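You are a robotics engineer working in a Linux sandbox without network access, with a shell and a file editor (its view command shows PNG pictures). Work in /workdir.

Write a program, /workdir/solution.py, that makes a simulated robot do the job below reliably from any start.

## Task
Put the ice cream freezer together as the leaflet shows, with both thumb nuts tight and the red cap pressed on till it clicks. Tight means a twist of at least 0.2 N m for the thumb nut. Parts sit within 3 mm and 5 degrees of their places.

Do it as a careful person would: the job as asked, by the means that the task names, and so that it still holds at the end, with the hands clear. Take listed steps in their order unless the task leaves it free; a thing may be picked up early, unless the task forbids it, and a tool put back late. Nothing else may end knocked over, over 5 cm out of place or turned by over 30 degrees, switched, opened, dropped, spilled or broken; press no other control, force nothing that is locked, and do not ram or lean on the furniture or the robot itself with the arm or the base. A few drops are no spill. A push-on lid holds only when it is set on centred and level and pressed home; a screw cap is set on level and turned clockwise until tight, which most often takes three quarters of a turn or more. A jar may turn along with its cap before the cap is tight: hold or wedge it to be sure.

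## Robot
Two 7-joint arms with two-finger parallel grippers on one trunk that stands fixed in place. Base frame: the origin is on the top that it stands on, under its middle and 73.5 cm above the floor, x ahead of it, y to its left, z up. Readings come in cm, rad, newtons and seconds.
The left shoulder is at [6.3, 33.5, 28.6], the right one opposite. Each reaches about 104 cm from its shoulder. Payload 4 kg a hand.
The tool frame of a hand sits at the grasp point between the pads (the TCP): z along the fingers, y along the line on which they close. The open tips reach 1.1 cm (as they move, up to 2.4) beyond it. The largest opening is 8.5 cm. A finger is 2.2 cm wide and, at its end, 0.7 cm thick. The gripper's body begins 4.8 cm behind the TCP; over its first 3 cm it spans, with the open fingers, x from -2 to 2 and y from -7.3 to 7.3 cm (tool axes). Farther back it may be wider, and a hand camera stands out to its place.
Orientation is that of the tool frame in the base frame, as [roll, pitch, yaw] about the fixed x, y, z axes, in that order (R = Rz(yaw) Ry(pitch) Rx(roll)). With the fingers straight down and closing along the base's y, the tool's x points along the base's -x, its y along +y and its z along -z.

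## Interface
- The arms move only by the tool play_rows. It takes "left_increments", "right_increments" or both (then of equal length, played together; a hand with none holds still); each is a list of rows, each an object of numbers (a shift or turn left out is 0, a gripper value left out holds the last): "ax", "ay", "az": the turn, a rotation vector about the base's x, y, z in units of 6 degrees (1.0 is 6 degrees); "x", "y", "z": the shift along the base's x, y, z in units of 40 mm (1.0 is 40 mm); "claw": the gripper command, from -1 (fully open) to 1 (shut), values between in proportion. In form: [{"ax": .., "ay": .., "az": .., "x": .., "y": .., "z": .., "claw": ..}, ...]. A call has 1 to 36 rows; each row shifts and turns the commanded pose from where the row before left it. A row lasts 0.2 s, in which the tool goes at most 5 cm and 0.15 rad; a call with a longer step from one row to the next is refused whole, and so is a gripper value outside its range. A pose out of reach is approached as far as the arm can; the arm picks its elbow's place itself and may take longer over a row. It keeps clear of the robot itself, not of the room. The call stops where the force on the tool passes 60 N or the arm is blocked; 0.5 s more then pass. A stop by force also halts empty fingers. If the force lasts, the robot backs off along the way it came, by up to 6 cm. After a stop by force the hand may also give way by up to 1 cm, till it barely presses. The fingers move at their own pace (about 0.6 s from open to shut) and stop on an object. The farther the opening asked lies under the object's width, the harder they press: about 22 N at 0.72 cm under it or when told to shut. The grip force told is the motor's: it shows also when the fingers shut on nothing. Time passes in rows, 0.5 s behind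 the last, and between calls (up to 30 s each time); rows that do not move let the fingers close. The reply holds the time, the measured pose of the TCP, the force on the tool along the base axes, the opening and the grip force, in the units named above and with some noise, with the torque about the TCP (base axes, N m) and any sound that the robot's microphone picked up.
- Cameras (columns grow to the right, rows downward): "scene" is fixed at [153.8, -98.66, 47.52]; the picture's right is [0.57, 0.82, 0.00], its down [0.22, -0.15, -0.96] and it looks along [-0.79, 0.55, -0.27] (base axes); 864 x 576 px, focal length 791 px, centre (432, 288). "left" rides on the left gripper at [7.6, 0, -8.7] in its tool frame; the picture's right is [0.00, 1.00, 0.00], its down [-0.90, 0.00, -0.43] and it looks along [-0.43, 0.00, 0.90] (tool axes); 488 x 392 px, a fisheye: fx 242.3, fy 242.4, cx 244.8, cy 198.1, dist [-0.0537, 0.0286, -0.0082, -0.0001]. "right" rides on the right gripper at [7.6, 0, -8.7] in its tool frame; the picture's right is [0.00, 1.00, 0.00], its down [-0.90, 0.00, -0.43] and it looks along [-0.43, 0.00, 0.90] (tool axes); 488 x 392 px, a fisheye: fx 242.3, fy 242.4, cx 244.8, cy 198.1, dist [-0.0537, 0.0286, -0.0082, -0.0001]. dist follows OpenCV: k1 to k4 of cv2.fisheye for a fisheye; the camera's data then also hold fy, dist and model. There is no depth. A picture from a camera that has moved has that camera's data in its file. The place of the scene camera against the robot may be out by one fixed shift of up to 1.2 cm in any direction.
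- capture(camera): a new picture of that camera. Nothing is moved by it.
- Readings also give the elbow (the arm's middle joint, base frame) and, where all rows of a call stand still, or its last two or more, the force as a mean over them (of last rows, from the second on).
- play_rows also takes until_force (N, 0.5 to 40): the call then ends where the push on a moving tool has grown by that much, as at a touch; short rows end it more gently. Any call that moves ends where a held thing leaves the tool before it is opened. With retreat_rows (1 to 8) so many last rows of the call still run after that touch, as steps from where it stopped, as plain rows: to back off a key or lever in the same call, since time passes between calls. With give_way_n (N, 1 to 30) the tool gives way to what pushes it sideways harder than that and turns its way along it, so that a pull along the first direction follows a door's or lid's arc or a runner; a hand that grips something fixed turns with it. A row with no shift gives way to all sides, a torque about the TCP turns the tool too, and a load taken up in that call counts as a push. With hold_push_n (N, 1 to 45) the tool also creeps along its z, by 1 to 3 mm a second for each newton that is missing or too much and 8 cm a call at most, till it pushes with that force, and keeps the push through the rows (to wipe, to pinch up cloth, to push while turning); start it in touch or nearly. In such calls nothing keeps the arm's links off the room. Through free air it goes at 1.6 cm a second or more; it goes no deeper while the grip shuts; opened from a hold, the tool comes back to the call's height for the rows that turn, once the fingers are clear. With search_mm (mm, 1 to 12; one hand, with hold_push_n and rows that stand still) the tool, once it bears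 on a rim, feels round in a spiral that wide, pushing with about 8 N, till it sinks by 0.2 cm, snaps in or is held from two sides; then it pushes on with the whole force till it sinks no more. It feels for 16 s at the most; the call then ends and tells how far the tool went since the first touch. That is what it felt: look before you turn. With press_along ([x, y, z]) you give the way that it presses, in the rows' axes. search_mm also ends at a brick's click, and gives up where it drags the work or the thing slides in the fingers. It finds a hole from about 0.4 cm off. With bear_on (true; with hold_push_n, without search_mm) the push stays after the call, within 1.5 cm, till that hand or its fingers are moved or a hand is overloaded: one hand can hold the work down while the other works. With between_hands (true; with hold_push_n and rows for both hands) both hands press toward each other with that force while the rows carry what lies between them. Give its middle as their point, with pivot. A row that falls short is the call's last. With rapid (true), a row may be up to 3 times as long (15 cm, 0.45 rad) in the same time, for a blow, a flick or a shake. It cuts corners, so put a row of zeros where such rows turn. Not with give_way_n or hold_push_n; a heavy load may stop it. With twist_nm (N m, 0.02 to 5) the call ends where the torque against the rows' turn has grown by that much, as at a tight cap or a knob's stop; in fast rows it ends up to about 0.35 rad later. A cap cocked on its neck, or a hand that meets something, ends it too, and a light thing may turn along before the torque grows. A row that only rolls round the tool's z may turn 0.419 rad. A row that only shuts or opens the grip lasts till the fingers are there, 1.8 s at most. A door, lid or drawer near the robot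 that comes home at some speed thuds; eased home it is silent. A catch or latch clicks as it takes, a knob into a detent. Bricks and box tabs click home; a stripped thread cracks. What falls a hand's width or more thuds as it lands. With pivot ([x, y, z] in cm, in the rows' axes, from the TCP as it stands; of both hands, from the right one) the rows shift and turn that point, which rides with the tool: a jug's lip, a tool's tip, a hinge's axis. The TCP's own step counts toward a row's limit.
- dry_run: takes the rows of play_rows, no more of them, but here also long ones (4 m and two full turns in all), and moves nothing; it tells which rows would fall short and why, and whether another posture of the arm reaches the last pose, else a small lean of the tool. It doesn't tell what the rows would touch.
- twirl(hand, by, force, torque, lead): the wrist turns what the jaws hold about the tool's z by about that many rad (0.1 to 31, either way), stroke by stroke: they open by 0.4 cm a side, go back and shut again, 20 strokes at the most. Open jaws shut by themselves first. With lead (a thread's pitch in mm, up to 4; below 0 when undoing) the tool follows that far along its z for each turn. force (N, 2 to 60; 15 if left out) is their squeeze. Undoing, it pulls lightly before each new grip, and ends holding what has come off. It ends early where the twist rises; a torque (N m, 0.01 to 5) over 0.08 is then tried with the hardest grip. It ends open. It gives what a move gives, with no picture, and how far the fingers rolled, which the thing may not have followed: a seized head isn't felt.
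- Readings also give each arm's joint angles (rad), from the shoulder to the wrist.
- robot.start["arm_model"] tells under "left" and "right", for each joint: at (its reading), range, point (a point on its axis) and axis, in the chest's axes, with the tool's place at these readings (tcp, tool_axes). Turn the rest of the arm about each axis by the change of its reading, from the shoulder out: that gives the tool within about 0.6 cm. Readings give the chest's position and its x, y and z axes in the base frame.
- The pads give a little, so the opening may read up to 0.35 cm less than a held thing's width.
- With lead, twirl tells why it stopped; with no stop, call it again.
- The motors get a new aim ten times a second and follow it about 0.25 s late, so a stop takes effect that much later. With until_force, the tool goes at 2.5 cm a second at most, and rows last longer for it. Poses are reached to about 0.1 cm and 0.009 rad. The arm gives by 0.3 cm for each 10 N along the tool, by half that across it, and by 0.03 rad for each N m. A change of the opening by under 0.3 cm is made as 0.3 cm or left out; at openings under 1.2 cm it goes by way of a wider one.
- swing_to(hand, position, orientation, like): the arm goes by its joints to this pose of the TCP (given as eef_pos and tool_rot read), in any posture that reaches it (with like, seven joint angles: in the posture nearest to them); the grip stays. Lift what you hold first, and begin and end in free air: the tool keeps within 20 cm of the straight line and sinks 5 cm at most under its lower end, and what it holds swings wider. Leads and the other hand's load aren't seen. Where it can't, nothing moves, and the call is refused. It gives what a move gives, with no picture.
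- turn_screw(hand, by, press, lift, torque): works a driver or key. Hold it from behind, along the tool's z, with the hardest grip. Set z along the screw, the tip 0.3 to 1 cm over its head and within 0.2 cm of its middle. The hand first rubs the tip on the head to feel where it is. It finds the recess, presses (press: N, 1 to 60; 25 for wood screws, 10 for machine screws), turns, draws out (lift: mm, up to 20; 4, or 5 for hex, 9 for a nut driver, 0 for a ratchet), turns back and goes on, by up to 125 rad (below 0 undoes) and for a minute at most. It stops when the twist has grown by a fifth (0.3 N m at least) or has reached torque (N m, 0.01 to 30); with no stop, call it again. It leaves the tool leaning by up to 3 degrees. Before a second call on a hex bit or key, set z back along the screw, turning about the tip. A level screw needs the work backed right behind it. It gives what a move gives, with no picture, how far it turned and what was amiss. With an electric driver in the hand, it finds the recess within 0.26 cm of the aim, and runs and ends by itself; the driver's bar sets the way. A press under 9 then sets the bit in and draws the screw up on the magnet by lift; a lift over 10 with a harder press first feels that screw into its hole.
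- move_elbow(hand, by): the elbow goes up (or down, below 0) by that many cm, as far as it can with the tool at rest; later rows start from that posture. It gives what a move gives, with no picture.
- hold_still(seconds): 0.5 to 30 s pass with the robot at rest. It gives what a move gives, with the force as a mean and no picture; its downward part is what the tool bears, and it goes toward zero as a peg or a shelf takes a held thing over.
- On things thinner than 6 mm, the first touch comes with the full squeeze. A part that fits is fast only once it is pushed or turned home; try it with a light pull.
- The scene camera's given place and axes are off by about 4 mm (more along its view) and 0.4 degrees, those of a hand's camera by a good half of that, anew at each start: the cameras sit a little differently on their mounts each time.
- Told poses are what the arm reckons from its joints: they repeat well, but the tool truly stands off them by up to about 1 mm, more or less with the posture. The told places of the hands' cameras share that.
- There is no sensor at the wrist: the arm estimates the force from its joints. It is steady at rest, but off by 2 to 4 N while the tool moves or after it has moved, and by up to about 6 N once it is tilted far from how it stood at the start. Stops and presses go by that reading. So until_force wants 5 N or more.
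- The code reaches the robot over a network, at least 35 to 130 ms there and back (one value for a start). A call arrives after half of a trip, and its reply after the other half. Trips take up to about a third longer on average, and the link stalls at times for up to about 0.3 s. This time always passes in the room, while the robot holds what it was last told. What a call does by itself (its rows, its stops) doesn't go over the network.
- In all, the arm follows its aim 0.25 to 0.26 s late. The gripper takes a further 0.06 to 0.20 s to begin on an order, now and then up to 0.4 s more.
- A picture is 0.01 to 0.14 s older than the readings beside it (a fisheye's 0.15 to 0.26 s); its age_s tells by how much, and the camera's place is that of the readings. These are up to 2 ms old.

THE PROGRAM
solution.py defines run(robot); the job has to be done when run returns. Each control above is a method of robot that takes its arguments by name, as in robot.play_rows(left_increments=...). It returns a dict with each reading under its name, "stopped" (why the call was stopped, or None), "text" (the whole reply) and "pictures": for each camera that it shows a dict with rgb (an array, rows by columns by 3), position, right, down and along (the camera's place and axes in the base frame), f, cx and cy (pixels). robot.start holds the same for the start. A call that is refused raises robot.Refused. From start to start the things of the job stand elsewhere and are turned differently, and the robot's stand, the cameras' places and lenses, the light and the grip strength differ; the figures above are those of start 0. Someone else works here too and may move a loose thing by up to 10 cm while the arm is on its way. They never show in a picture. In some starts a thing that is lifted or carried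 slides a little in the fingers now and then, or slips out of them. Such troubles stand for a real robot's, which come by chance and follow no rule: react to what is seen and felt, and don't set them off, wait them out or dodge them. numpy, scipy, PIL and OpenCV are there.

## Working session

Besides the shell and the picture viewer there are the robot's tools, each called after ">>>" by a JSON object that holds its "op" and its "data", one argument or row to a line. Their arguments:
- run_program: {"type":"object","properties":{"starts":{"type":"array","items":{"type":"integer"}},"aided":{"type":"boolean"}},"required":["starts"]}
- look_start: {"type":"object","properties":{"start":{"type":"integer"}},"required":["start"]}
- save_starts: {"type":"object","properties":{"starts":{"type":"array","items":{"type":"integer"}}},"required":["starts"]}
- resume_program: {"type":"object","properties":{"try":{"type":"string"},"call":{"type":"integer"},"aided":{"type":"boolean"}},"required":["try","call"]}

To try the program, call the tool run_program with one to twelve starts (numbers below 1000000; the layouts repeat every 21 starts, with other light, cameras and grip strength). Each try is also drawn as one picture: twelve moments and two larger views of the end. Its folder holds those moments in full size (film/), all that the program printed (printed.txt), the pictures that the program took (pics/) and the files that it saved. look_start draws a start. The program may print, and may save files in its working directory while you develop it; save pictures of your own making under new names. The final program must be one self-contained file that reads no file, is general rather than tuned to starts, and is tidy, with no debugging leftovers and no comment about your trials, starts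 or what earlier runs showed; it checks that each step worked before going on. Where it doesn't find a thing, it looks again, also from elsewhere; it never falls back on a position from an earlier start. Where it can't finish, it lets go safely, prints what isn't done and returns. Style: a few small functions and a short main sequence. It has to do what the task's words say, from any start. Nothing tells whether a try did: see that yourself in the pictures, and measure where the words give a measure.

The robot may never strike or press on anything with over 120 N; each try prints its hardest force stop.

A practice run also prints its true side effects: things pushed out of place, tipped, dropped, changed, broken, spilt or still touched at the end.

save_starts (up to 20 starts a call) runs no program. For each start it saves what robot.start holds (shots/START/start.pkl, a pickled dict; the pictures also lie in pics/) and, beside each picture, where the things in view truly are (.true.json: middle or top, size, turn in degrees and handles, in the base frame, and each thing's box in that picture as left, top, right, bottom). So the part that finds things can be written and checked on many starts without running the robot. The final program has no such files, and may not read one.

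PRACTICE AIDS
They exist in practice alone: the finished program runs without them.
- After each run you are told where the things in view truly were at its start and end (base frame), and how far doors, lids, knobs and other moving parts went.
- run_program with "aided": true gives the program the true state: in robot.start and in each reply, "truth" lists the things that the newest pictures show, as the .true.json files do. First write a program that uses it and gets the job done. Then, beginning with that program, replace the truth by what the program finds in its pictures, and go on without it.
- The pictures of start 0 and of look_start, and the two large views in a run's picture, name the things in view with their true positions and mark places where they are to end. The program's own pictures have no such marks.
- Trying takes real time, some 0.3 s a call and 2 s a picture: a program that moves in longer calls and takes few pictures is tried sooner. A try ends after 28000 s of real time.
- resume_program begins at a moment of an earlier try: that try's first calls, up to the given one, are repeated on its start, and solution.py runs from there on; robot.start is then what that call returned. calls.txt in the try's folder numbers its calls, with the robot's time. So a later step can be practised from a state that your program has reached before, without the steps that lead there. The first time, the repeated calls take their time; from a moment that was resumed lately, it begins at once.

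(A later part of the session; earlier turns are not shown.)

```bash
cd /workdir && cat src/a_geometry.py src/b_parts.py
```

```text
"""Assemble the ice cream freezer with the right arm and its hand camera.

Every part is found by its colours, measured by fitting its edges in several
pictures, stood upright if need be, and lowered into place by sight and touch.
Lengths are in cm, angles in rad, and poses are 4 x 4 matrices in the base frame.
"""
from copy import copy
from functools import cached_property, lru_cache
from itertools import islice, product

import cv2
import numpy as np
from scipy.linalg import block_diag
from scipy.spatial.transform import Rotation

X, Y, Z = np.eye(3)


class Trouble(Exception):
    """A step did not go as planned; the text says how."""


class Failure(Exception):
    """The job cannot be finished; the text says why."""


# ---------------------------------------------------------------- geometry

def unit(v):
    v = np.asarray(v, float)
    return v / np.maximum(np.linalg.norm(v, axis=-1, keepdims=True), 1e-12)


def pose(place=(0, 0, 0), axes=np.eye(3)):
    """One pose or a stack of poses from places and rotation matrices."""
    place = np.asarray(place, float)
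    T = np.zeros(np.broadcast_shapes(place.shape[:-1], axes.shape[:-2]) + (4, 4))
    T[..., :3, :3], T[..., :3, 3], T[..., 3, 3] = axes, place, 1
    return T


def turn(vector):
    """The pose that turns about the origin by a rotation vector."""
    return pose(axes=Rotation.from_rotvec(vector.reshape(-1, 3)).as_matrix().reshape(vector.shape + (3,)))


def nudge(step):
    """The pose for a shift and a rotation vector, given as six numbers."""
    return pose(step[..., :3]) @ turn(step[..., 3:])


def step_of(T):
    return np.concatenate([T[..., :3, 3], Rotation.from_matrix(T[..., :3, :3]).as_rotvec()], -1)


def step_change(T):
    """The matrix that carries a small nudge from the frame T into the frame that T is given in."""
    axes = T[:3, :3]
    return np.block([[axes, np.cross(T[:3, 3], axes, axis=0)], [np.zeros((3, 3)), axes]])


def inverse(T):
    return np.linalg.inv(T)


def apply(T, points):
    return points @ T[..., :3, :3].swapaxes(-1, -2) + T[..., None, :3, 3]


def tilt_of(T):
    return np.arccos(np.clip(T[..., 2, 2], -1, 1))


def yaw_of(T):
    return np.arctan2(T[..., 1, 0], T[..., 0, 0])


def level(T):
    """The pose turned upright by the shortest way."""
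    axis = unit(np.cross(T[:3, 2], Z) + 1e-9 * T[:3, 0])
    return pose(T[:3, 3], (turn(axis * tilt_of(T)) @ T)[:3, :3])


def line(start, end, count):
    """Poses along the straight way from one pose to another."""
    share = np.linspace(0, 1, count)[:, None]
    axes = (turn(share * step_of(end @ inverse(start))[3:]) @ start)[:, :3, :3]
    return pose(start[:3, 3] + share * (end - start)[:3, 3], axes)


def around(count, start=0.0):
    return start + 2 * np.pi * np.arange(count) / count


def cheapest(costs):
    """The indices of the finite costs, the lowest first."""
    order = np.argsort(costs, axis=None)[:np.isfinite(costs).sum()]
    return zip(*np.unravel_index(order, costs.shape))


def spread_out(points, count):
    """An order of points in which each of the first ones lies as far as can be from those before it."""
    first, gaps = [], np.full(len(points), np.inf)
    for _ in range(count):
        first.append(gaps.argmax())
        gaps = np.minimum(gaps, np.linalg.norm(points - points[first[-1]], axis=1))
    return np.concatenate([first, np.flatnonzero(gaps)])


# ---------------------------------------------------------------- shapes

SAMPLES = 150
SIDES = np.array([(np.sqrt(1 - z * z) * np.cos(2.4 * k), np.sqrt(1 - z * z) * np.sin(2.4 * k), z)
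                  for k, z in enumerate(np.linspace(-0.997, 0.997, 300))])


class Hull:
    """A convex body of one colour, spanned by level rings of corners."""

    def __init__(self, colour, rings):
        rings = np.array(rings, float)
        ends = np.broadcast_to(rings[[0, -1]].mean(1, keepdims=True), (2,) + rings.shape[1:])
        self.colour, self.grid = colour, np.concatenate([ends[:1], rings, ends[1:]])
        self.beside = np.roll(self.grid, -1, 1)
        self.normals = unit(np.cross(self.beside[1:] - self.grid[:-1], self.grid[1:] - self.beside[:-1]))
        planes = np.dstack([self.normals, -(self.normals * self.grid[1:]).sum(2)]).reshape(-1, 4)
        self.planes = np.unique(planes.round(5), axis=0)

    def distance(self, points):
        return (points @ self.planes[:, :3].T + self.planes[:, 3]).max(-1)

    def crossing(self, starts, ways):
        """Where rays enter and leave the body; they miss it if they leave first."""
        slope = ways @ self.planes[:, :3].T + 1e-9
        at = -(starts @ self.planes[:, :3].T + self.planes[:, 3]) / slope
        return np.where(slope < 0, at, 0).max(1), np.where(slope > 0, at, np.inf).min(1)

    def edges(self, facing=1):
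        """Each edge's two ends and the normals of its two faces; a bore's walls face inward."""
        normals = self.normals.copy()
        normals[1:-1] *= facing
        rims = self.grid[1:-1], self.beside[1:-1], normals[:-1], normals[1:]
        ribs = self.grid[1:-2], self.grid[2:-1], np.roll(normals, 1, 1)[1:-1], normals[1:-1]
        return np.concatenate([np.stack(kind, 2).reshape(-1, 4, 3) for kind in (rims, ribs)])

    def scatter(self, density, rng):
        """Points strewn evenly over the surface, and their normals."""
        a, b, c, d = self.grid[:-1], self.beside[:-1], self.beside[1:], self.grid[1:]
        corners = np.concatenate([np.stack(three, 2).reshape(-1, 3, 3) for three in ((a, b, c), (a, c, d))])
        area = np.linalg.norm(np.cross(*(corners[:, 1:] - corners[:, :1]).swapaxes(0, 1)), axis=1).cumsum() / 2
        chosen = np.searchsorted(area, np.arange(0.5, area[-1] * density) / density)
        points = np.einsum("nk,nkd->nd", rng.dirichlet([1, 1, 1], len(chosen)), corners[chosen])
        return points, np.tile(self.normals.reshape(-1, 3), (2, 1))[chosen]


def lathe(colour, profile, sides=32, x=0.0, start=0.0):
    """A round or many-sided hull from (radius, height) pairs."""
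    return Hull(colour, [[(x + r * np.cos(a), r * np.sin(a), z) for a in around(sides, start)] for r, z in profile])


def rod(colour, radius, bottom, top, **options):
    return lathe(colour, [(radius, bottom), (radius, top)], **options)


def box(colour, xs, ys, zs, lean=(0, 0)):
    """A box between pairs of bounds; lean shifts its top."""
    (x0, x1), (y0, y1) = sorted(xs), sorted(ys)
    ring = np.array([(x0, y0, 0), (x1, y0, 0), (x1, y1, 0), (x0, y1, 0)])
    return Hull(colour, [ring + (0, 0, zs[0]), ring + (*lean, zs[1])])


class Body:
    """Convex solids, each given as a Hull or as a pair of a Hull and its bore."""

    def __init__(self, *solids):
        self.solids = [solid if isinstance(solid, tuple) else (solid, None) for solid in solids]
        self.corners = np.concatenate([hull.grid[1:-1].reshape(-1, 3) for hull, _ in self.solids])
        self.middle = (self.corners.min(0) + self.corners.max(0)) / 2
        self.radius = np.linalg.norm(self.corners - self.middle, axis=1).max()

    def distance(self, points):
        """How far points lie outside the material, at least; below zero inside it."""
        return np.min([np.maximum(hull.distance(points), -bore.distance(points)) if bore else hull.distance(points)
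                       for hull, bore in self.solids], axis=0)

    def hides(self, points, eye):
        """Which points the body hides from an eye."""
        hidden = np.zeros(len(points), bool)
        for hull, bore in self.solids:
            enter, leave = hull.crossing(points, eye - points)
            hit = enter < np.minimum(leave, 1)
            if bore:
                free_from, free_to = bore.crossing(points, eye - points)
                hit &= (free_from > enter + 1e-4) | (free_to < np.minimum(leave, 1) - 1e-4)
            hidden |= hit
        return hidden


class Shape(Body):
    """A body with points along its edges and on its surface, to be matched with pictures."""

    def __init__(self, main_colour, *solids):
        super().__init__(*solids)
        self.main_colour = main_colour
        self._trace_edges(spacing=np.clip(self.radius / 35, 0.1, 0.6))
        self._cover_surface(density=np.clip(150 / self.radius ** 2, 0.3, 30))
        self.cloud = np.concatenate([self.skin, self.edge[self.sharp]])

    def _trace_edges(self, spacing):
        edges = np.concatenate([body.edges(facing) for hull, bore in self.solids
                                for body, facing in ((hull, 1), (bore, -1)) if body])
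        counts = np.ceil(np.linalg.norm(edges[:, 1] - edges[:, 0], axis=1) / spacing).astype(int)
        share = np.concatenate([(np.arange(n) + 0.5) / n for n in counts])[:, None]
        start, end, left, right = np.repeat(edges, counts, axis=0).swapaxes(0, 1)
        points = start + share * (end - start)
        bare = self.distance(points + 0.04 * unit(left + right)) > 0
        self.edge, self.tangent = points[bare], unit(end - start)[bare]
        self.faces = np.stack([left, right])[:, bare]
        self.sharp = (left * right).sum(1)[bare] < 0.8

    def _cover_surface(self, density):
        rng, rows = np.random.default_rng(0), []
        for hull, bore in self.solids:
            for body, facing in ((hull, 1), (bore, -1)) if bore else ((hull, 1),):
                points, normals = body.scatter(density, rng)
                rows.append(np.column_stack([points, facing * normals, np.full(len(points), body.colour)]))
        rows = rng.permutation(np.concatenate(rows))
        outside, inside = (self.distance(rows[:, :3] + side * rows[:, 3:6]) for side in (0.02, -0.02))
        rows = rows[(outside > 0) & (inside < 0)]
        rows = rows[spread_out(rows[:, :6] * [1, 1, 1, *[0.3] * 3], SAMPLES)]
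        self.skin, self.normal, self.colour = rows[:, :3], rows[:, 3:6], rows[:, 6].astype(int)
        self.area = len(rows) / density

    def near(self, point, radius):
        """The same shape with only its edges near a point."""
        part, kept = copy(self), np.linalg.norm(self.edge - point, axis=1) < radius
        part.edge, part.tangent, part.faces, part.sharp = self.edge[kept], self.tangent[kept], self.faces[:, kept], self.sharp[kept]
        return part

    @cached_property
    def seen(self):
        """How much of each of the first surface points shows toward each of the SIDES."""
        points, normals = self.skin[:SAMPLES], self.normal[:SAMPLES]
        return np.array([(normals * unit(eye - points)).sum(1).clip(0) * ~self.hides(points + 0.02 * normals, eye)
                         for eye in self.middle + (20 + self.radius) * SIDES])


class Thing:
    """A shape with a name and a pose; the pose is None while it has not been found."""

    def __init__(self, name, shape, place=None):
        self.name, self.shape, self.pose = name, shape, place

    @property
    def centre(self):
        return self.pose[:3] @ np.append(self.shape.middle, 1)

    def hides(self, points, eye):
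        local = apply(inverse(self.pose), np.vstack([points, eye]))
        aside = np.cross(unit(local[:-1] - local[-1]), self.shape.middle - local[-1])
        hidden = np.linalg.norm(aside, axis=1) < self.shape.radius
        hidden[hidden] = self.shape.hides(local[:-1][hidden], local[-1])
        return hidden


# ---------------------------------------------------------------- the parts and the robot

BLUE, WOOD, PINE, GREEN, RED, BRASS, CREAM, STEEL, WHITE, BROWN, BLACK = range(11)
BOTH = (1, -1)
BOARD_TOP, STUD_X = 1.2, 9.9
HEXAGON = {"sides": 6, "start": np.pi / 2}


def paddle(half, top, across=False):
    """One open frame of the dasher, with its foot."""
    bars = [((-3.7, 3.7), (0, 0.8)), ((-half, half), (top - 0.63, top))]
    bars += [((side * half, side * (half - 0.96)), (0, top)) for side in BOTH]
    return [box(WHITE, *((span, (-0.34, 0.34))[::-1 if across else 1]), heights) for span, heights in bars]


BOARD = Shape(BLUE, box(BLUE, (-36, 36), (-16.5, 16.5), (0, BOARD_TOP)))
TUB = Shape(PINE, (lathe(WOOD, [(7.6, 0), (8.6, 13.04)], 16), lathe(PINE, [(6.8, 1.4), (7.67, 13.04)], 16)),
            *[box(GREEN, (side * 8.48, side * 11.32), (-1.41, 1.41), (10.95, 15.1)) for side in BOTH],
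            *[rod(STEEL, 0.41, 15.1, 17.52, sides=16, x=side * STUD_X) for side in BOTH])
CAN = Shape(STEEL, (rod(STEEL, 4.3, 0, 12.24), rod(BLACK, 3.98, 0.4, 12.24)))
DASHER = Shape(WHITE, *paddle(3.7, 10), *paddle(2.39, 7, across=True), rod(STEEL, 0.53, 0, 15.62, sides=16),
               rod(STEEL, 0.51, 15.62, 17.12, **HEXAGON), rod(STEEL, 0.36, 17.12, 18.16, sides=16))
LID = Shape(CREAM, (rod(CREAM, 4.77, 0, 1.12), rod(CREAM, 4.4, 0, 0.8)),
            (rod(CREAM, 1.36, 1.12, 2.3), rod(BLACK, 0.58, 1.12, 2.3)))
BRIDGE = Shape(GREEN, (rod(GREEN, 1.57, 1.0, 2.17), rod(BLACK, 0.58, 1.0, 2.17)),
               *[(box(GREEN, (0, side * 11.28), (-1.58, 1.58), (0, 1.0)), rod(BLACK, 0.44, 0, 1.0, x=side * STUD_X))
                 for side in BOTH])
NUT = Shape(BRASS, *[(rod(BRASS, radius, *heights), rod(BLACK, 0.385, *heights))
                     for radius, heights in ((0.82, (0, 0.52)), (1.39, (0.52, 1.47)))])
CRANK = Shape(GREEN, (rod(GREEN, 1.26, 0, 1.6, **HEXAGON), rod(BLACK, 0.52, 0, 1.6, **HEXAGON)),
              box(GREEN, (1.0, 7.1), (-0.64, 0.64), (0, 0.62)),
              lathe(BROWN, [(0.54, 0.62), (0.97, 2.8), (1.16, 4.2), (1.08, 5.1), (0.69, 5.66)], 24, x=6.2))
CAP = Shape(RED, (lathe(RED, [(0.95, 0), (0.99, 1.37), (0.59, 1.8)]), rod(RED, 0.38, 0, 1.0)))

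TABLE = np.array([(-15, -45, 0), (102, 2, 0)])
LEAFLET_SIDE = Body(box(WHITE, (35, 115), (-1, 45), (0, 28), lean=(0, 10)))
MAST = Shape(BLACK, box(BLACK, (-11, 8), (-4.5, 4.5), (0, 12)), box(BLACK, (-2.5, 2), (-2, 2), (10, 70), lean=(-11, 0)))
PEDESTAL = Shape(WHITE, rod(WHITE, 4.8, 0, 22, sides=16), rod(WHITE, 6.5, 22, 34, sides=16))
CAMERA = np.array([7.6, 0, -8.7])
FULL_OPENING = 8.5
MAKESHIFT = 3  # the cost from which a grasp only serves to bring a part to a better place
DOWN = turn(np.pi * Y)


def tip_reach(opening):
    """How far the finger tips stand beyond the TCP; they swing on an arc."""
    return min(np.sqrt(5.715 ** 2 - (opening / 2 - 0.49) ** 2) - 3.2, 2.44)


@lru_cache(None)
def gripper_body(opening):
    """The fingers and the palm in the tool frame."""
    inner, tip = opening / 2, tip_reach(opening)
    finger = [(1.1, (inner, inner + 0.7), (tip - 3.75, tip)), (1.1, (inner + 0.7, inner + 1.25), (tip - 4.4, tip - 0.6)),
              (1.9, (inner, max(inner + 3.3, 6.3)), (-10, tip - 4))]
    return Body(*[box(BLACK, (-half, half), side * np.array(ys), zs) for half, ys, zs in finger for side in BOTH],
                box(BLACK, (-2, 2), (-4.2, 4.2), (-10, -4.8)))


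@lru_cache(None)
def hand_body(opening):
    """The gripper with its camera and the wrist behind it."""
    return Body(*gripper_body(opening).solids, box(BLACK, (-5.6, 9.7), (-2, 2), (-12, -8.3)),
                box(BLACK, (3.5, 8.5), (-4.5, 4.5), (-17.5, -12)),
                rod(WHITE, 4.0, -17, -10, sides=8), rod(WHITE, 5.2, -36, -17, sides=8))


def pinch(width, height, bite, yaws, cost=0, x=0, asides=(0,), flat=False):
    """The grasps of one place on a part, from all sides: the tool's pose on the part, the width and a cost for each.

    The finger tips pass the place by the bite; less of it, or a hold off the pads' middle, costs more.
    A flat pinch takes the part by its top and bottom.
    """
    yaw, aside, lean, less, off = np.transpose(list(product(yaws, asides, around(24), (0, 0.3, 0.6), (0, 0.6, -0.6))))[..., None]
    places = pose((x, 0, height)) @ turn(flat * np.pi / 2 * X) @ turn(yaw * Z) @ pose(aside * Y)
    tools = places @ turn(lean * Y) @ DOWN @ pose(off * X + (bite - less - tip_reach(width)) * Z)
    return tools, np.full(len(tools), width), (cost + 4 * less + MAKESHIFT * (off != 0))[:, 0]


class Part(Thing):
    """A loose part. It is seated on a spot of a part or the tub, at a height over the tub's foot.

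    One that slides down the dasher's shaft on its way there follows the shaft's tip down to a height over its seat.
    Within its slack over the seat there is nothing left that it could catch on.
    """

    def __init__(self, name, shape, spot, height, yaws, *pinches, guide=None, slack=0.35):
        super().__init__(name, shape)
        self.stages = ([guide] if guide else []) + [(spot, 0.0)]
        self.spot, self.height, self.yaws, self.slack, self.mounted = spot, height, yaws, slack, False
        self.grasps, self.widths, self.costs = map(np.concatenate, zip(*pinches))

    def seats(self, tub):
        """The poses in which it is in its place."""
        return pose(self.spot.place + (tub.pose[2, 3] + self.height) * Z) @ turn((yaw_of(tub.pose) + self.yaws)[:, None] * Z)


class Spot:
    """A point on a thing, with the edges round it by which it is measured."""

    def __init__(self, thing, point, radius):
        self.thing, self.point, self.edges = thing, np.array([*point, 1]), thing.shape.near(point, radius)

    @property
    def place(self):
        return self.thing.pose[:3] @ self.point * (X + Y)


def freezer():
    """The tub, and its parts in the leaflet's order."""
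    tub, any_way, lengthwise, walls = Thing("tub", TUB), around(24), around(2), (4.15, -4.15)
    middle = Spot(tub, (0, 0, 13), 20)
    can = Part("can", CAN, middle, 1.4, any_way, pinch(0.4, 11, 1.4, around(12), asides=walls),
               pinch(0.4, 11.8, 0.8, around(12), MAKESHIFT, asides=walls), slack=3)
    mouth = Spot(can, (0, 0, 12), 5)
    dasher = Part("dasher", DASHER, mouth, 1.8, lengthwise, pinch(1.08, 13.2, 1.3, around(24)),
                  pinch(1.08, 11.7, 0.9, around(24), MAKESHIFT), slack=3)
    tip = Spot(dasher, (0, 0, 17), 2.5)
    lid = Part("lid", LID, mouth, 12.8, any_way, pinch(2.75, 1.8, 0.45, around(24)),
               pinch(0.37, 0.4, 0.15, around(12), MAKESHIFT, asides=(4.58, -4.58)), guide=(tip, 2.2))
    bridge = Part("bridge", BRIDGE, middle, 15.2, lengthwise, pinch(3.2, 0.6, 0.3, lengthwise),
                  pinch(3.04, 1.65, 0.45, around(12), MAKESHIFT), pinch(2.17, 1.08, 1, lengthwise, MAKESHIFT, flat=True), guide=(tip, 3.0))
    nuts = [Part(f"{name} thumb nut", NUT, Spot(tub, (side * STUD_X, 0, 17), 4), 16.9, any_way, pinch(2.65, 1, 0.6, around(24)),
                 pinch(1.47, 0.73, 0.8, lengthwise, MAKESHIFT, flat=True)) for name, side in zip(("first", "second"), BOTH)]
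    crank = Part("crank", CRANK, tip, 17.4, lengthwise, pinch(2.52, 0.95, 0.6, lengthwise),
                 pinch(2.18, 1.2, 0.4, around(6, np.pi / 6), MAKESHIFT), pinch(2.2, 4.2, 0.7, around(12), MAKESHIFT, x=6.2),
                 pinch(1.6, 0.8, 0.9, lengthwise, MAKESHIFT, flat=True))
    cap = Part("red cap", CAP, tip, 19.2, any_way, pinch(2.0, 1, 0.55, around(24)),
               pinch(1.8, 0.9, 0.6, lengthwise, MAKESHIFT, flat=True))
    return tub, [can, dasher, lid, bridge, *nuts, crank, cap]
```

```bash
cd /workdir && cat src/d_arm.py src/e_cell.py src/f_scout.py
```

```text
# ---------------------------------------------------------------- the arm

UPPER_ARM, FOREARM, HAND_LENGTH = 42.08, 31.43, 30.95
JOINT_MARGIN = np.array([0.1, 0.1, 0.1, 0.06, 0.1, 0.08, 0.2])


def rows_between(start, goal, stride):
    """The rows of a straight move, each at most a stride long."""
    shift, spin = (goal - start)[:3, 3], step_of(goal @ inverse(start))[3:]
    count = int(max(np.linalg.norm(shift) / stride, np.linalg.norm(spin) / 0.1)) + 1
    values = np.concatenate([shift / 4, np.degrees(spin) / 6]) / count
    return [dict(zip(("x", "y", "z", "ax", "ay", "az"), values.tolist()))] * count


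class Arm:
    """One arm: its readings, its kinematics and its plain moves."""

    def __init__(self, robot, side):
        self.robot, self.side, self.reply, self.sounds = robot, side, robot.start, []
        model = robot.start["arm_model"][side]
        chest = pose(robot.start["chest position"], np.transpose(robot.start["chest axes"]))
        self.zero, self.limits = np.array(model["at"]), np.array(model["range"])
        self.pivots, self.axes = apply(chest, np.array(model["point"])), unit(model["axis"]) @ chest[:3, :3].T
        self.home = chest @ pose(model["tcp"], Rotation.from_matrix(np.transpose(model["tool_axes"])).as_matrix())
        self.shoulder = np.append(self.pivots[0, :2], self.pivots[1, 2])

    def read(self, name):
        return np.array(self.reply[f"{self.side}_{name}"], float)

    @property
    def tool(self):
        return pose(self.read("eef_pos"), Rotation.from_euler("xyz", self.read("tool_rot")).as_matrix())

    @property
    def opening(self):
        return float(self.read("grip_width"))

    def tool_at(self, joints):
        T = np.eye(4)
        for pivot, axis, angle in zip(self.pivots, self.axes, (joints - self.zero).T):
            T = T @ pose(pivot) @ turn(np.multiply.outer(angle, axis)) @ pose(-pivot)
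        return T @ self.home

    def posture(self, tools):
        """The joint angles, with the elbow up, that reach tool poses."""
        x, y, z = np.moveaxis(tools[..., :3, 3] - HAND_LENGTH * tools[..., :3, 2] - self.shoulder, -1, 0)
        out, pan = np.hypot(x, y), np.arctan2(y, x)
        elbow = np.arccos(np.clip((out ** 2 + z ** 2 - UPPER_ARM ** 2 - FOREARM ** 2) / (2 * UPPER_ARM * FOREARM), -1, 1))
        lift = np.arctan2(out, z) - np.arctan2(FOREARM * np.sin(elbow), UPPER_ARM + FOREARM * np.cos(elbow))
        M = turn(-np.multiply.outer(lift + elbow, Y)) @ turn(-np.multiply.outer(pan, Z)) @ tools
        side = np.where(M[..., 0, 2] < -0.5 * np.abs(M[..., 1, 2]), -1, 1)
        roll = -np.arctan2(side * M[..., 1, 2], side * M[..., 0, 2])
        spin = np.arctan2(side * M[..., 2, 1], side * M[..., 2, 0])
        return np.stack([pan, lift, 0 * pan, elbow, roll, side * tilt_of(M), spin], -1)

    def strain(self, tools):
        """How awkward tool poses are for the arm: 0 at ease, infinite out of reach."""
        joints = self.posture(tools)
        room = np.minimum(joints - self.limits[:, 0], self.limits[:, 1] - joints) - JOINT_MARGIN
        room[..., 3] = np.minimum(room[..., 3], joints[..., 3] - 0.3)
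        locked_wrist = np.exp(-(joints[..., 5] / 0.3) ** 2)
        cost = np.exp(-np.abs(room) / 0.2).sum(-1) + 2 * locked_wrist + joints ** 2 @ [0.3, 0, 0, 0, 0.1, 0, 0.04]
        return np.where((room > 0).all(-1), cost, np.inf)

    def within_reach(self, tool):
        """The pose, leaned about the finger tips no more than the arm needs to get there."""
        tips, axis = tool @ pose(2 * Z), unit(np.cross(tool[:3, 3] - self.shoulder, Z))
        tools = pose(tips[:3, 3]) @ turn(np.outer(np.arange(0, 0.25, 0.005), axis)) @ pose(-tips[:3, 3]) @ tool
        return tools[np.isfinite(self.strain(tools)).argmax()]

    def call(self, control, **arguments):
        """Use one of the robot's controls; returns why it was stopped, or an empty text."""
        try:
            self.reply = getattr(self.robot, control)(**arguments)
        except self.robot.Refused as refusal:
            raise Trouble(f"{control} was refused: {refusal}") from refusal
        self.sounds += [row for row in self.reply["text"].splitlines() if "heard" in row]
        return self.reply["stopped"] or ""

    def play(self, rows, **options):
        for first in range(0, len(rows), 36):
            stopped = self.call("play_rows", **{f"{self.side}_increments": rows[first:first + 36]}, **options)
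            if stopped:
                return stopped
        return ""

    def move(self, *goals, stride=3.0, **options):
        """Go straight from pose to pose; returns why the arm was stopped, if it was."""
        return self.play([row for leg in zip((self.tool, *goals), goals) for row in rows_between(*leg, stride)], **options)

    def settle(self, goal):
        """Go to a near pose and make up for what the arm falls short of it."""
        for _ in range(4):
            error = np.abs(step_of(inverse(self.tool) @ goal))
            if error[:3].max() > 0.02 or error[3:].max() > 0.002:
                self.move(goal, stride=1.0)

    def shift(self, by, **options):
        return self.move(pose(by) @ self.tool, **options)

    def swing(self, joints):
        """Go to a posture by the joints, or, where the robot will not, in rows along the same way."""
        way = self.tool_at(np.linspace(self.read("joint angles"), joints, 20)[1:])
        try:
            return self.call("swing_to", hand=self.side, position=way[-1, :3, 3].tolist(), like=joints.tolist(),
                             orientation=Rotation.from_matrix(way[-1, :3, :3]).as_euler("xyz").tolist())
        except Trouble:
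            return self.move(*way)

    def grip(self, opening):
        self.play([{"claw": float(np.clip(1 - 2 * opening / FULL_OPENING, -1, 1))}])


# ---------------------------------------------------------------- moving among the things

GUARD_N = 12.0


class Obstacles:
    """The table and the things on it, as they stand at one moment."""

    def __init__(self, board, things):
        cloud = np.concatenate([apply(thing.pose, thing.shape.cloud) for thing in (board, *things) if thing.pose is not None])
        self.cloud = cloud[np.unique((cloud / 0.4).round().astype(int) @ [1 << 20, 1 << 10, 1], return_index=True)[1]]
        self.to_board = None if board.pose is None else inverse(board.pose)

    def gap(self, body, T):
        """How far a body at a pose keeps from all of it, up to 5 cm."""
        corners, near = apply(T, body.corners), apply(inverse(T), self.cloud)
        near = near[((near > body.corners.min(0) - 5) & (near < body.corners.max(0) + 5)).all(1)]
        gaps = [corners[:, 2], body.distance(near), LEAFLET_SIDE.distance(corners)]
        if self.to_board is not None:
            gaps.append(BOARD.distance(apply(self.to_board, corners)))
        return np.concatenate(gaps).min(initial=5)


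class Mover:
    """Moves the arm so that the hand and what it holds keep clear of all that is known."""

    def __init__(self, arm, board, things):
        self.arm, self.board, self.things = arm, board, things
        self.fixed = [Thing("mast", MAST, pose()), Thing("pedestal", PEDESTAL, pose(arm.shoulder * [1, 1, 0]))]
        self.held, self.in_hand = None, None

    def standing(self, *others):
        """The things with a known place, but for the held one and those given."""
        return [thing for thing in self.things if thing.pose is not None and thing not in (self.held, *others)]

    def obstacles(self, *ignored):
        return Obstacles(self.board, self.standing(*ignored) + self.fixed)

    def hand(self, opening=None):
        return hand_body(round(4 * (self.arm.opening if opening is None else opening)) / 4)

    def load(self):
        """The hand and what it holds, each with its pose in the tool frame."""
        return [(self.hand(), pose())] + ([(self.held.shape, self.in_hand)] if self.held else [])

    def headroom(self, tools):
        """How far the hand and its load stay above the tallest thing."""
        tallest = max([20] + [apply(thing.pose, thing.shape.corners)[:, 2].max() for thing in self.standing()])
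        return np.min([apply(tools @ mount, body.corners)[..., 2].min(-1) for body, mount in self.load()], 0) - tallest

    def gaps(self, tool, obstacles):
        """How clear the hand and its load are at a pose, up to the 2.5 cm that are wanted."""
        return np.array([min(2.5, obstacles.gap(body, tool @ mount)) for body, mount in self.load()])

    def is_free(self, path, obstacles):
        """Whether the hand and its load keep clear along a path, or as clear as at its ends."""
        least = np.minimum(self.gaps(path[0], obstacles), self.gaps(path[-1], obstacles)) - 0.2
        return all((self.gaps(tool, obstacles) > least).all() for tool in path[1:-1])

    def is_straight(self, start, goal, obstacles):
        """Whether the arm can go straight from one pose to another."""
        path = line(start, goal, 4 + int(np.linalg.norm((goal - start)[:3, 3]) / 2))
        smooth = np.abs(np.diff(self.arm.posture(path), axis=0)).max() < 0.7
        in_reach = np.isfinite(self.arm.strain(path))
        return smooth and in_reach[-1] and (in_reach[1:] >= in_reach[:-1]).all() and self.is_free(path, obstacles)

    def way_up(self, tool, headroom, obstacles, steps=4):
        """The stops of a way from a pose to one above everything, or None."""
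        rise = headroom - self.headroom(tool)
        if rise < 0.2 or steps == 0:
            return [tool] if rise < 0.2 else None
        asides = [0 * Z] + [far * turn(a * Z)[:3, 0] for far in (4, 9, 16, 25) for a in around(8)]
        shifts = np.array([up * Z + aside for up in (rise, rise / 2, 1) for aside in asides])
        stops, least = pose(shifts) @ tool, self.gaps(tool, obstacles) - 0.2
        for k, in cheapest(self.arm.strain(stops) + 0.15 * np.linalg.norm(shifts[:, :2], axis=1) - shifts[:, 2]):
            if (self.gaps(stops[k], obstacles) > least).all() and self.is_straight(tool, stops[k], obstacles):
                rest = self.way_up(stops[k], headroom, obstacles, steps - 1)
                return rest and [tool, *rest]
        return None

    def swings(self, begin, end, obstacles):
        """Postures that lead from one to another above everything, with the arm folded if need be."""
        folds = [[np.array([ends[0], -0.3, 0, 1.6, 0, 1.84, spin]) for ends in (begin, end)]
                 for spin in ((begin[6] + end[6]) / 2, 0, 1.5, -1.5, 2.7, -2.7)]
        for stops in ([begin, *detour, end] for detour in [[], *folds]):
            path = self.arm.tool_at(np.concatenate([np.linspace(a, b, 20) for a, b in zip(stops, stops[1:])]))
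            if self.headroom(path).min() > 2 and self.is_free(path, obstacles):
                return stops[1:]
        return None

    def route(self, goal):
        """The legs of a way to a pose: straight if it is near, else up, over and down; or None."""
        start, joints, obstacles = self.arm.tool, self.arm.read("joint angles"), self.obstacles()
        if np.abs(self.arm.posture(goal) - joints).max() < 1 and self.is_straight(start, goal, obstacles):
            return [goal]
        for headroom in (3, 8):
            up, down = (self.way_up(tool, headroom, obstacles) for tool in (start, goal))
            if up and down:
                begin = joints + self.arm.posture(up[-1]) - self.arm.posture(start)
                if over := self.swings(begin, self.arm.posture(down[-1]), obstacles):
                    return [*up[1:], *over, *down[-2::-1]]
        return None

    def check(self, stopped):
        if self.held and self.arm.opening < 0.15 or "left the tool" in stopped:
            if self.held:
                self.held.pose = pose((self.arm.tool @ self.in_hand)[:3, 3] * (X + Y) + BOARD_TOP * Z)
            self.held = None
            raise Trouble("it slipped out of the fingers")
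        if stopped:
            raise Trouble(f"the arm was stopped: {stopped}")

    def glide(self, goal):
        """A straight move; down among the things it is slow and ends at any touch."""
        way = (goal - self.arm.tool)[:3, 3]
        careful = way[2] < -0.3 * np.linalg.norm(way) and self.headroom(goal) < 2
        self.check(self.arm.move(goal, stride=2.0, **({"until_force": GUARD_N} if careful else {})))

    def follow(self, legs):
        if legs is None:
            raise Trouble("there is no free way for the arm")
        for leg in legs:
            if leg.ndim == 1:
                self.check(self.arm.swing(leg))
            else:
                self.glide(leg)

    def travel(self, goal):
        self.follow(self.route(goal))

    def viewpoints(self, target, distance, eyes, spin):
        """Tool poses that aim the camera at a point, the best first."""
        leans = [0 * Z] + [lean * turn(a * Z)[:3, 0] for lean in (0.35, 0.7) for a in around(6)]
        axes = np.array([turn(lean) @ turn(yaw * Z) @ DOWN for lean in leans for yaw in around(8)])[:, None, None, :3, :3]
        gazes = unit(list(product((0, -0.2, -0.45), (-0.4, 0, 0.4), [1])))[:, None]
        ranges = distance * np.array([1, 1.3, 1.7])
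        sights = (axes @ gazes[..., None])[..., 0]
        tools = pose(target - ranges[:, None] * sights - axes @ CAMERA, axes)
        joints = self.arm.posture(tools)
        cost = (self.arm.strain(tools) + tilt_of(tools @ DOWN) + 3 * ranges / distance + np.abs(gazes[..., 1])
                + 8 * np.maximum(sights[..., 2] + 0.75, 0) + 0.7 * np.abs(joints - self.arm.read("joint angles")).max(-1))
        for eye in eyes:
            cost = cost + 4 * np.exp(8 * (sights @ unit(target - eye) - 1))
        if spin is not None:
            cost = cost + 3 * np.abs(joints[..., 6] - spin)
        return tools.reshape(-1, 4, 4)[np.argsort(cost, axis=None)[:np.isfinite(cost).sum()]]

    def face(self, target, distance, eyes, subject=None, spin=None):
        """Go where the camera sees a point, and not from the places it was seen from before."""
        tools, obstacles = self.viewpoints(target, distance, eyes, spin), self.obstacles()
        if subject is None:
            tools = tools[self.headroom(tools) > 3]
        others = self.standing(subject) + self.fixed if subject else []
        usable = (tool for screens in (others, []) for tool in tools if obstacles.gap(self.hand(), tool) > 3.5
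                  and not any(screen.hides(target[None], apply(tool, CAMERA[None])).any() for screen in screens))
        self.follow(next(filter(None, map(self.route, islice(usable, 20))), None))


# ---------------------------------------------------------------- looking about

OVERVIEW_LINES = (-22, -30, -14)


class Scout:
    """Takes pictures with the hand's camera and keeps the poses of all things up to date."""

    def __init__(self, mover, tub):
        self.mover, self.arm, self.board, self.tub, self.mount = mover, mover.arm, mover.board, tub, pose()
        self.camera_to_tool = inverse(camera_pose(self.arm.robot.start["pictures"][self.arm.side])) @ self.arm.tool
        self.eyes = []

    def snap(self):
        self.mover.check(self.arm.call("hold_still", seconds=0.5))
        picture = self.arm.robot.capture(camera=self.arm.side)["pictures"][self.arm.side]
        tool, held = camera_pose(picture) @ self.camera_to_tool, self.mover.held
        riders = [Thing("hand", gripper_body(round(4 * self.arm.opening) / 4), tool)]
        return View(picture, riders + ([Thing(held.name, held.shape, tool @ self.mover.in_hand)] if held else []), self.mount)

    def views_of(self, point, distance, spins, subject=None):
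        """One view of a point for each angle of the wrist (None for any), each from another side."""
        views = []
        for spin in spins:
            self.mover.face(np.array(point, float), distance, self.eyes[-len(spins):], subject, spin)
            views.append(self.snap())
            self.eyes.append(views[-1].eye)
        return views

    def close_ups(self, thing):
        return self.views_of(thing.centre, 17 + thing.shape.radius, [None] * 3, thing)

    def overview(self, y):
        return [view for x in (85, 58, 31, 4) for view in self.views_of((x, y, 0), 38, [None] * 2)]

    def others(self, thing):
        return self.mover.standing(thing) + self.mover.fixed

    def search(self, thing, views, near=None, decoys=(), patience=5):
        """Look for a thing in some views, near a point or all over the table; returns the quality and the pose."""
        low, high = TABLE if near is None else np.clip([near - 13, near + 13], *TABLE)
        top, known, loose = min(2 + 1.1 * thing.shape.radius, 14) * Z, [*self.others(thing), *decoys], thing is not self.tub
        found = Search(thing.shape, low, high + top, views, known, self.board).best(loose, patience)
        if loose and found[0] < FAIR_FIT:
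            on_tub = Search(thing.shape, self.tub.centre - (11, 11, 8), self.tub.centre + 11, views, known, self.board)
            found = max(found, on_tub.best(loose, patience), key=lambda fit: fit[0] - 0.1 * (fit is not found))
        return found

    def survey(self):
        """Find the board, the tub and, roughly, all parts; the tub also shows how the camera sits on the hand."""
        for y in OVERVIEW_LINES:
            self.tub.pose, views = None, self.overview(y)
            self.board.pose, _ = find_board(views, self.others(None))
            _, self.tub.pose = self.search(self.tub, views)
            views += self.views_of(self.tub.centre, 30, (-2.3, -0.8, 0.8, 2.3))
            self.tub.pose, fit = refine(TUB, self.tub.pose, views, self.others(self.tub), doubt_of(X + Y, 0.1 * Z),
                                        (10, 8, 6, 4, 3, 2, 2, 1.5, 1.5), calibrate=True)
            if fit > GOOD_FIT:
                self.board.pose, _ = find_board(views, self.others(None))
                for part in sorted(self.mover.things[1:], key=lambda part: -part.shape.area):
                    _, part.pose = self.search(part, views)
                return
            self.mount[:] = pose()
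        raise Failure("the tub was not found")

    def examine(self, thing):
        """Measure a thing from close by, starting where it is thought to be; returns whether it was found."""
        for _ in range(3):
            aim = thing.centre
            quality, found = self.search(thing, self.close_ups(thing), aim, patience=60)
            if quality < FAIR_FIT / 2:
                break
            if tilt_of(found) * thing.shape.radius < 0.15:
                found = level(found @ pose(thing.shape.middle)) @ pose(-thing.shape.middle)
            self.update(thing, found)
            if quality > FAIR_FIT and np.linalg.norm(thing.centre - aim) < 3:
                return True
        return False

    def locate(self, thing):
        """Measure a thing. Where it is not found, look over the whole table again."""
        decoys = []
        while not self.examine(thing):
            if len(decoys) == len(OVERVIEW_LINES):
                raise Failure(f"the {thing.name} was not found")
            self.update(thing, self.search(thing, self.overview(OVERVIEW_LINES[len(decoys)]), decoys=decoys, patience=30)[1])
            decoys.append(copy(thing))

    def update(self, thing, found):
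        """Note a thing's new pose; all that is mounted goes with the tub."""
        if thing is self.tub:
            found = found @ turn(np.pi * (found[:3, 0] @ thing.pose[:3, 0] < 0) * Z)
            for part in self.mover.standing(thing):
                if part.mounted:
                    part.pose = found @ inverse(thing.pose) @ part.pose
        thing.pose = found

    def track(self, thing, views, doubt, shape=None, least=FAIR_FIT):
        """Measure a thing that is about where it was, by its whole shape or a piece; returns whether it is there."""
        found, fit = refit(shape or thing.shape, thing.pose, views, self.others(thing), doubt)
        if fit > least:
            self.update(thing, found)
        return fit > least

    def track_tub(self, views):
        if not self.track(self.tub, views, doubt_of(0.3 * (X + Y), 0.03 * Z)):
            self.locate(self.tub)
            raise Trouble("the tub was not where it had been")

    def gauge_load(self, views, aside=0.03):
        """Measure how the held part lies in the fingers. It is taken to have swung or slid only if that fits clearly better."""
        mover, own = self.mover, [view.from_hand() for view in views]
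        pads = inverse(mover.in_hand) @ pose((tip_reach(self.arm.opening) - 0.7) * Z)
        firm, swung = doubt_of((aside, 0.05, 0), (0.003, 0.002, 0.04), pads), doubt_of((aside, 0.05, 0), (0.005, 0.08, 0.02), pads)
        slid = doubt_of((0.1, 0.05, 0.45), (0.01, 0.06, 0.02), pads)
        fits = [refit(mover.held.shape, mover.in_hand, own, [], doubt, tries, enough=0.7)
                for doubt, tries in ((firm, 6), (swung, 12), (slid, 30))]
        found, fit = fits[np.argmax([fit - handicap for (_, fit), handicap in zip(fits, (0, 0.04, 0.09))])]
        if fit > FAIR_FIT / 2:
            mover.in_hand = found
        for view in views:
            view.riders[1:] = [Thing(mover.held.name, mover.held.shape, view.riders[0].pose @ mover.in_hand)]
```

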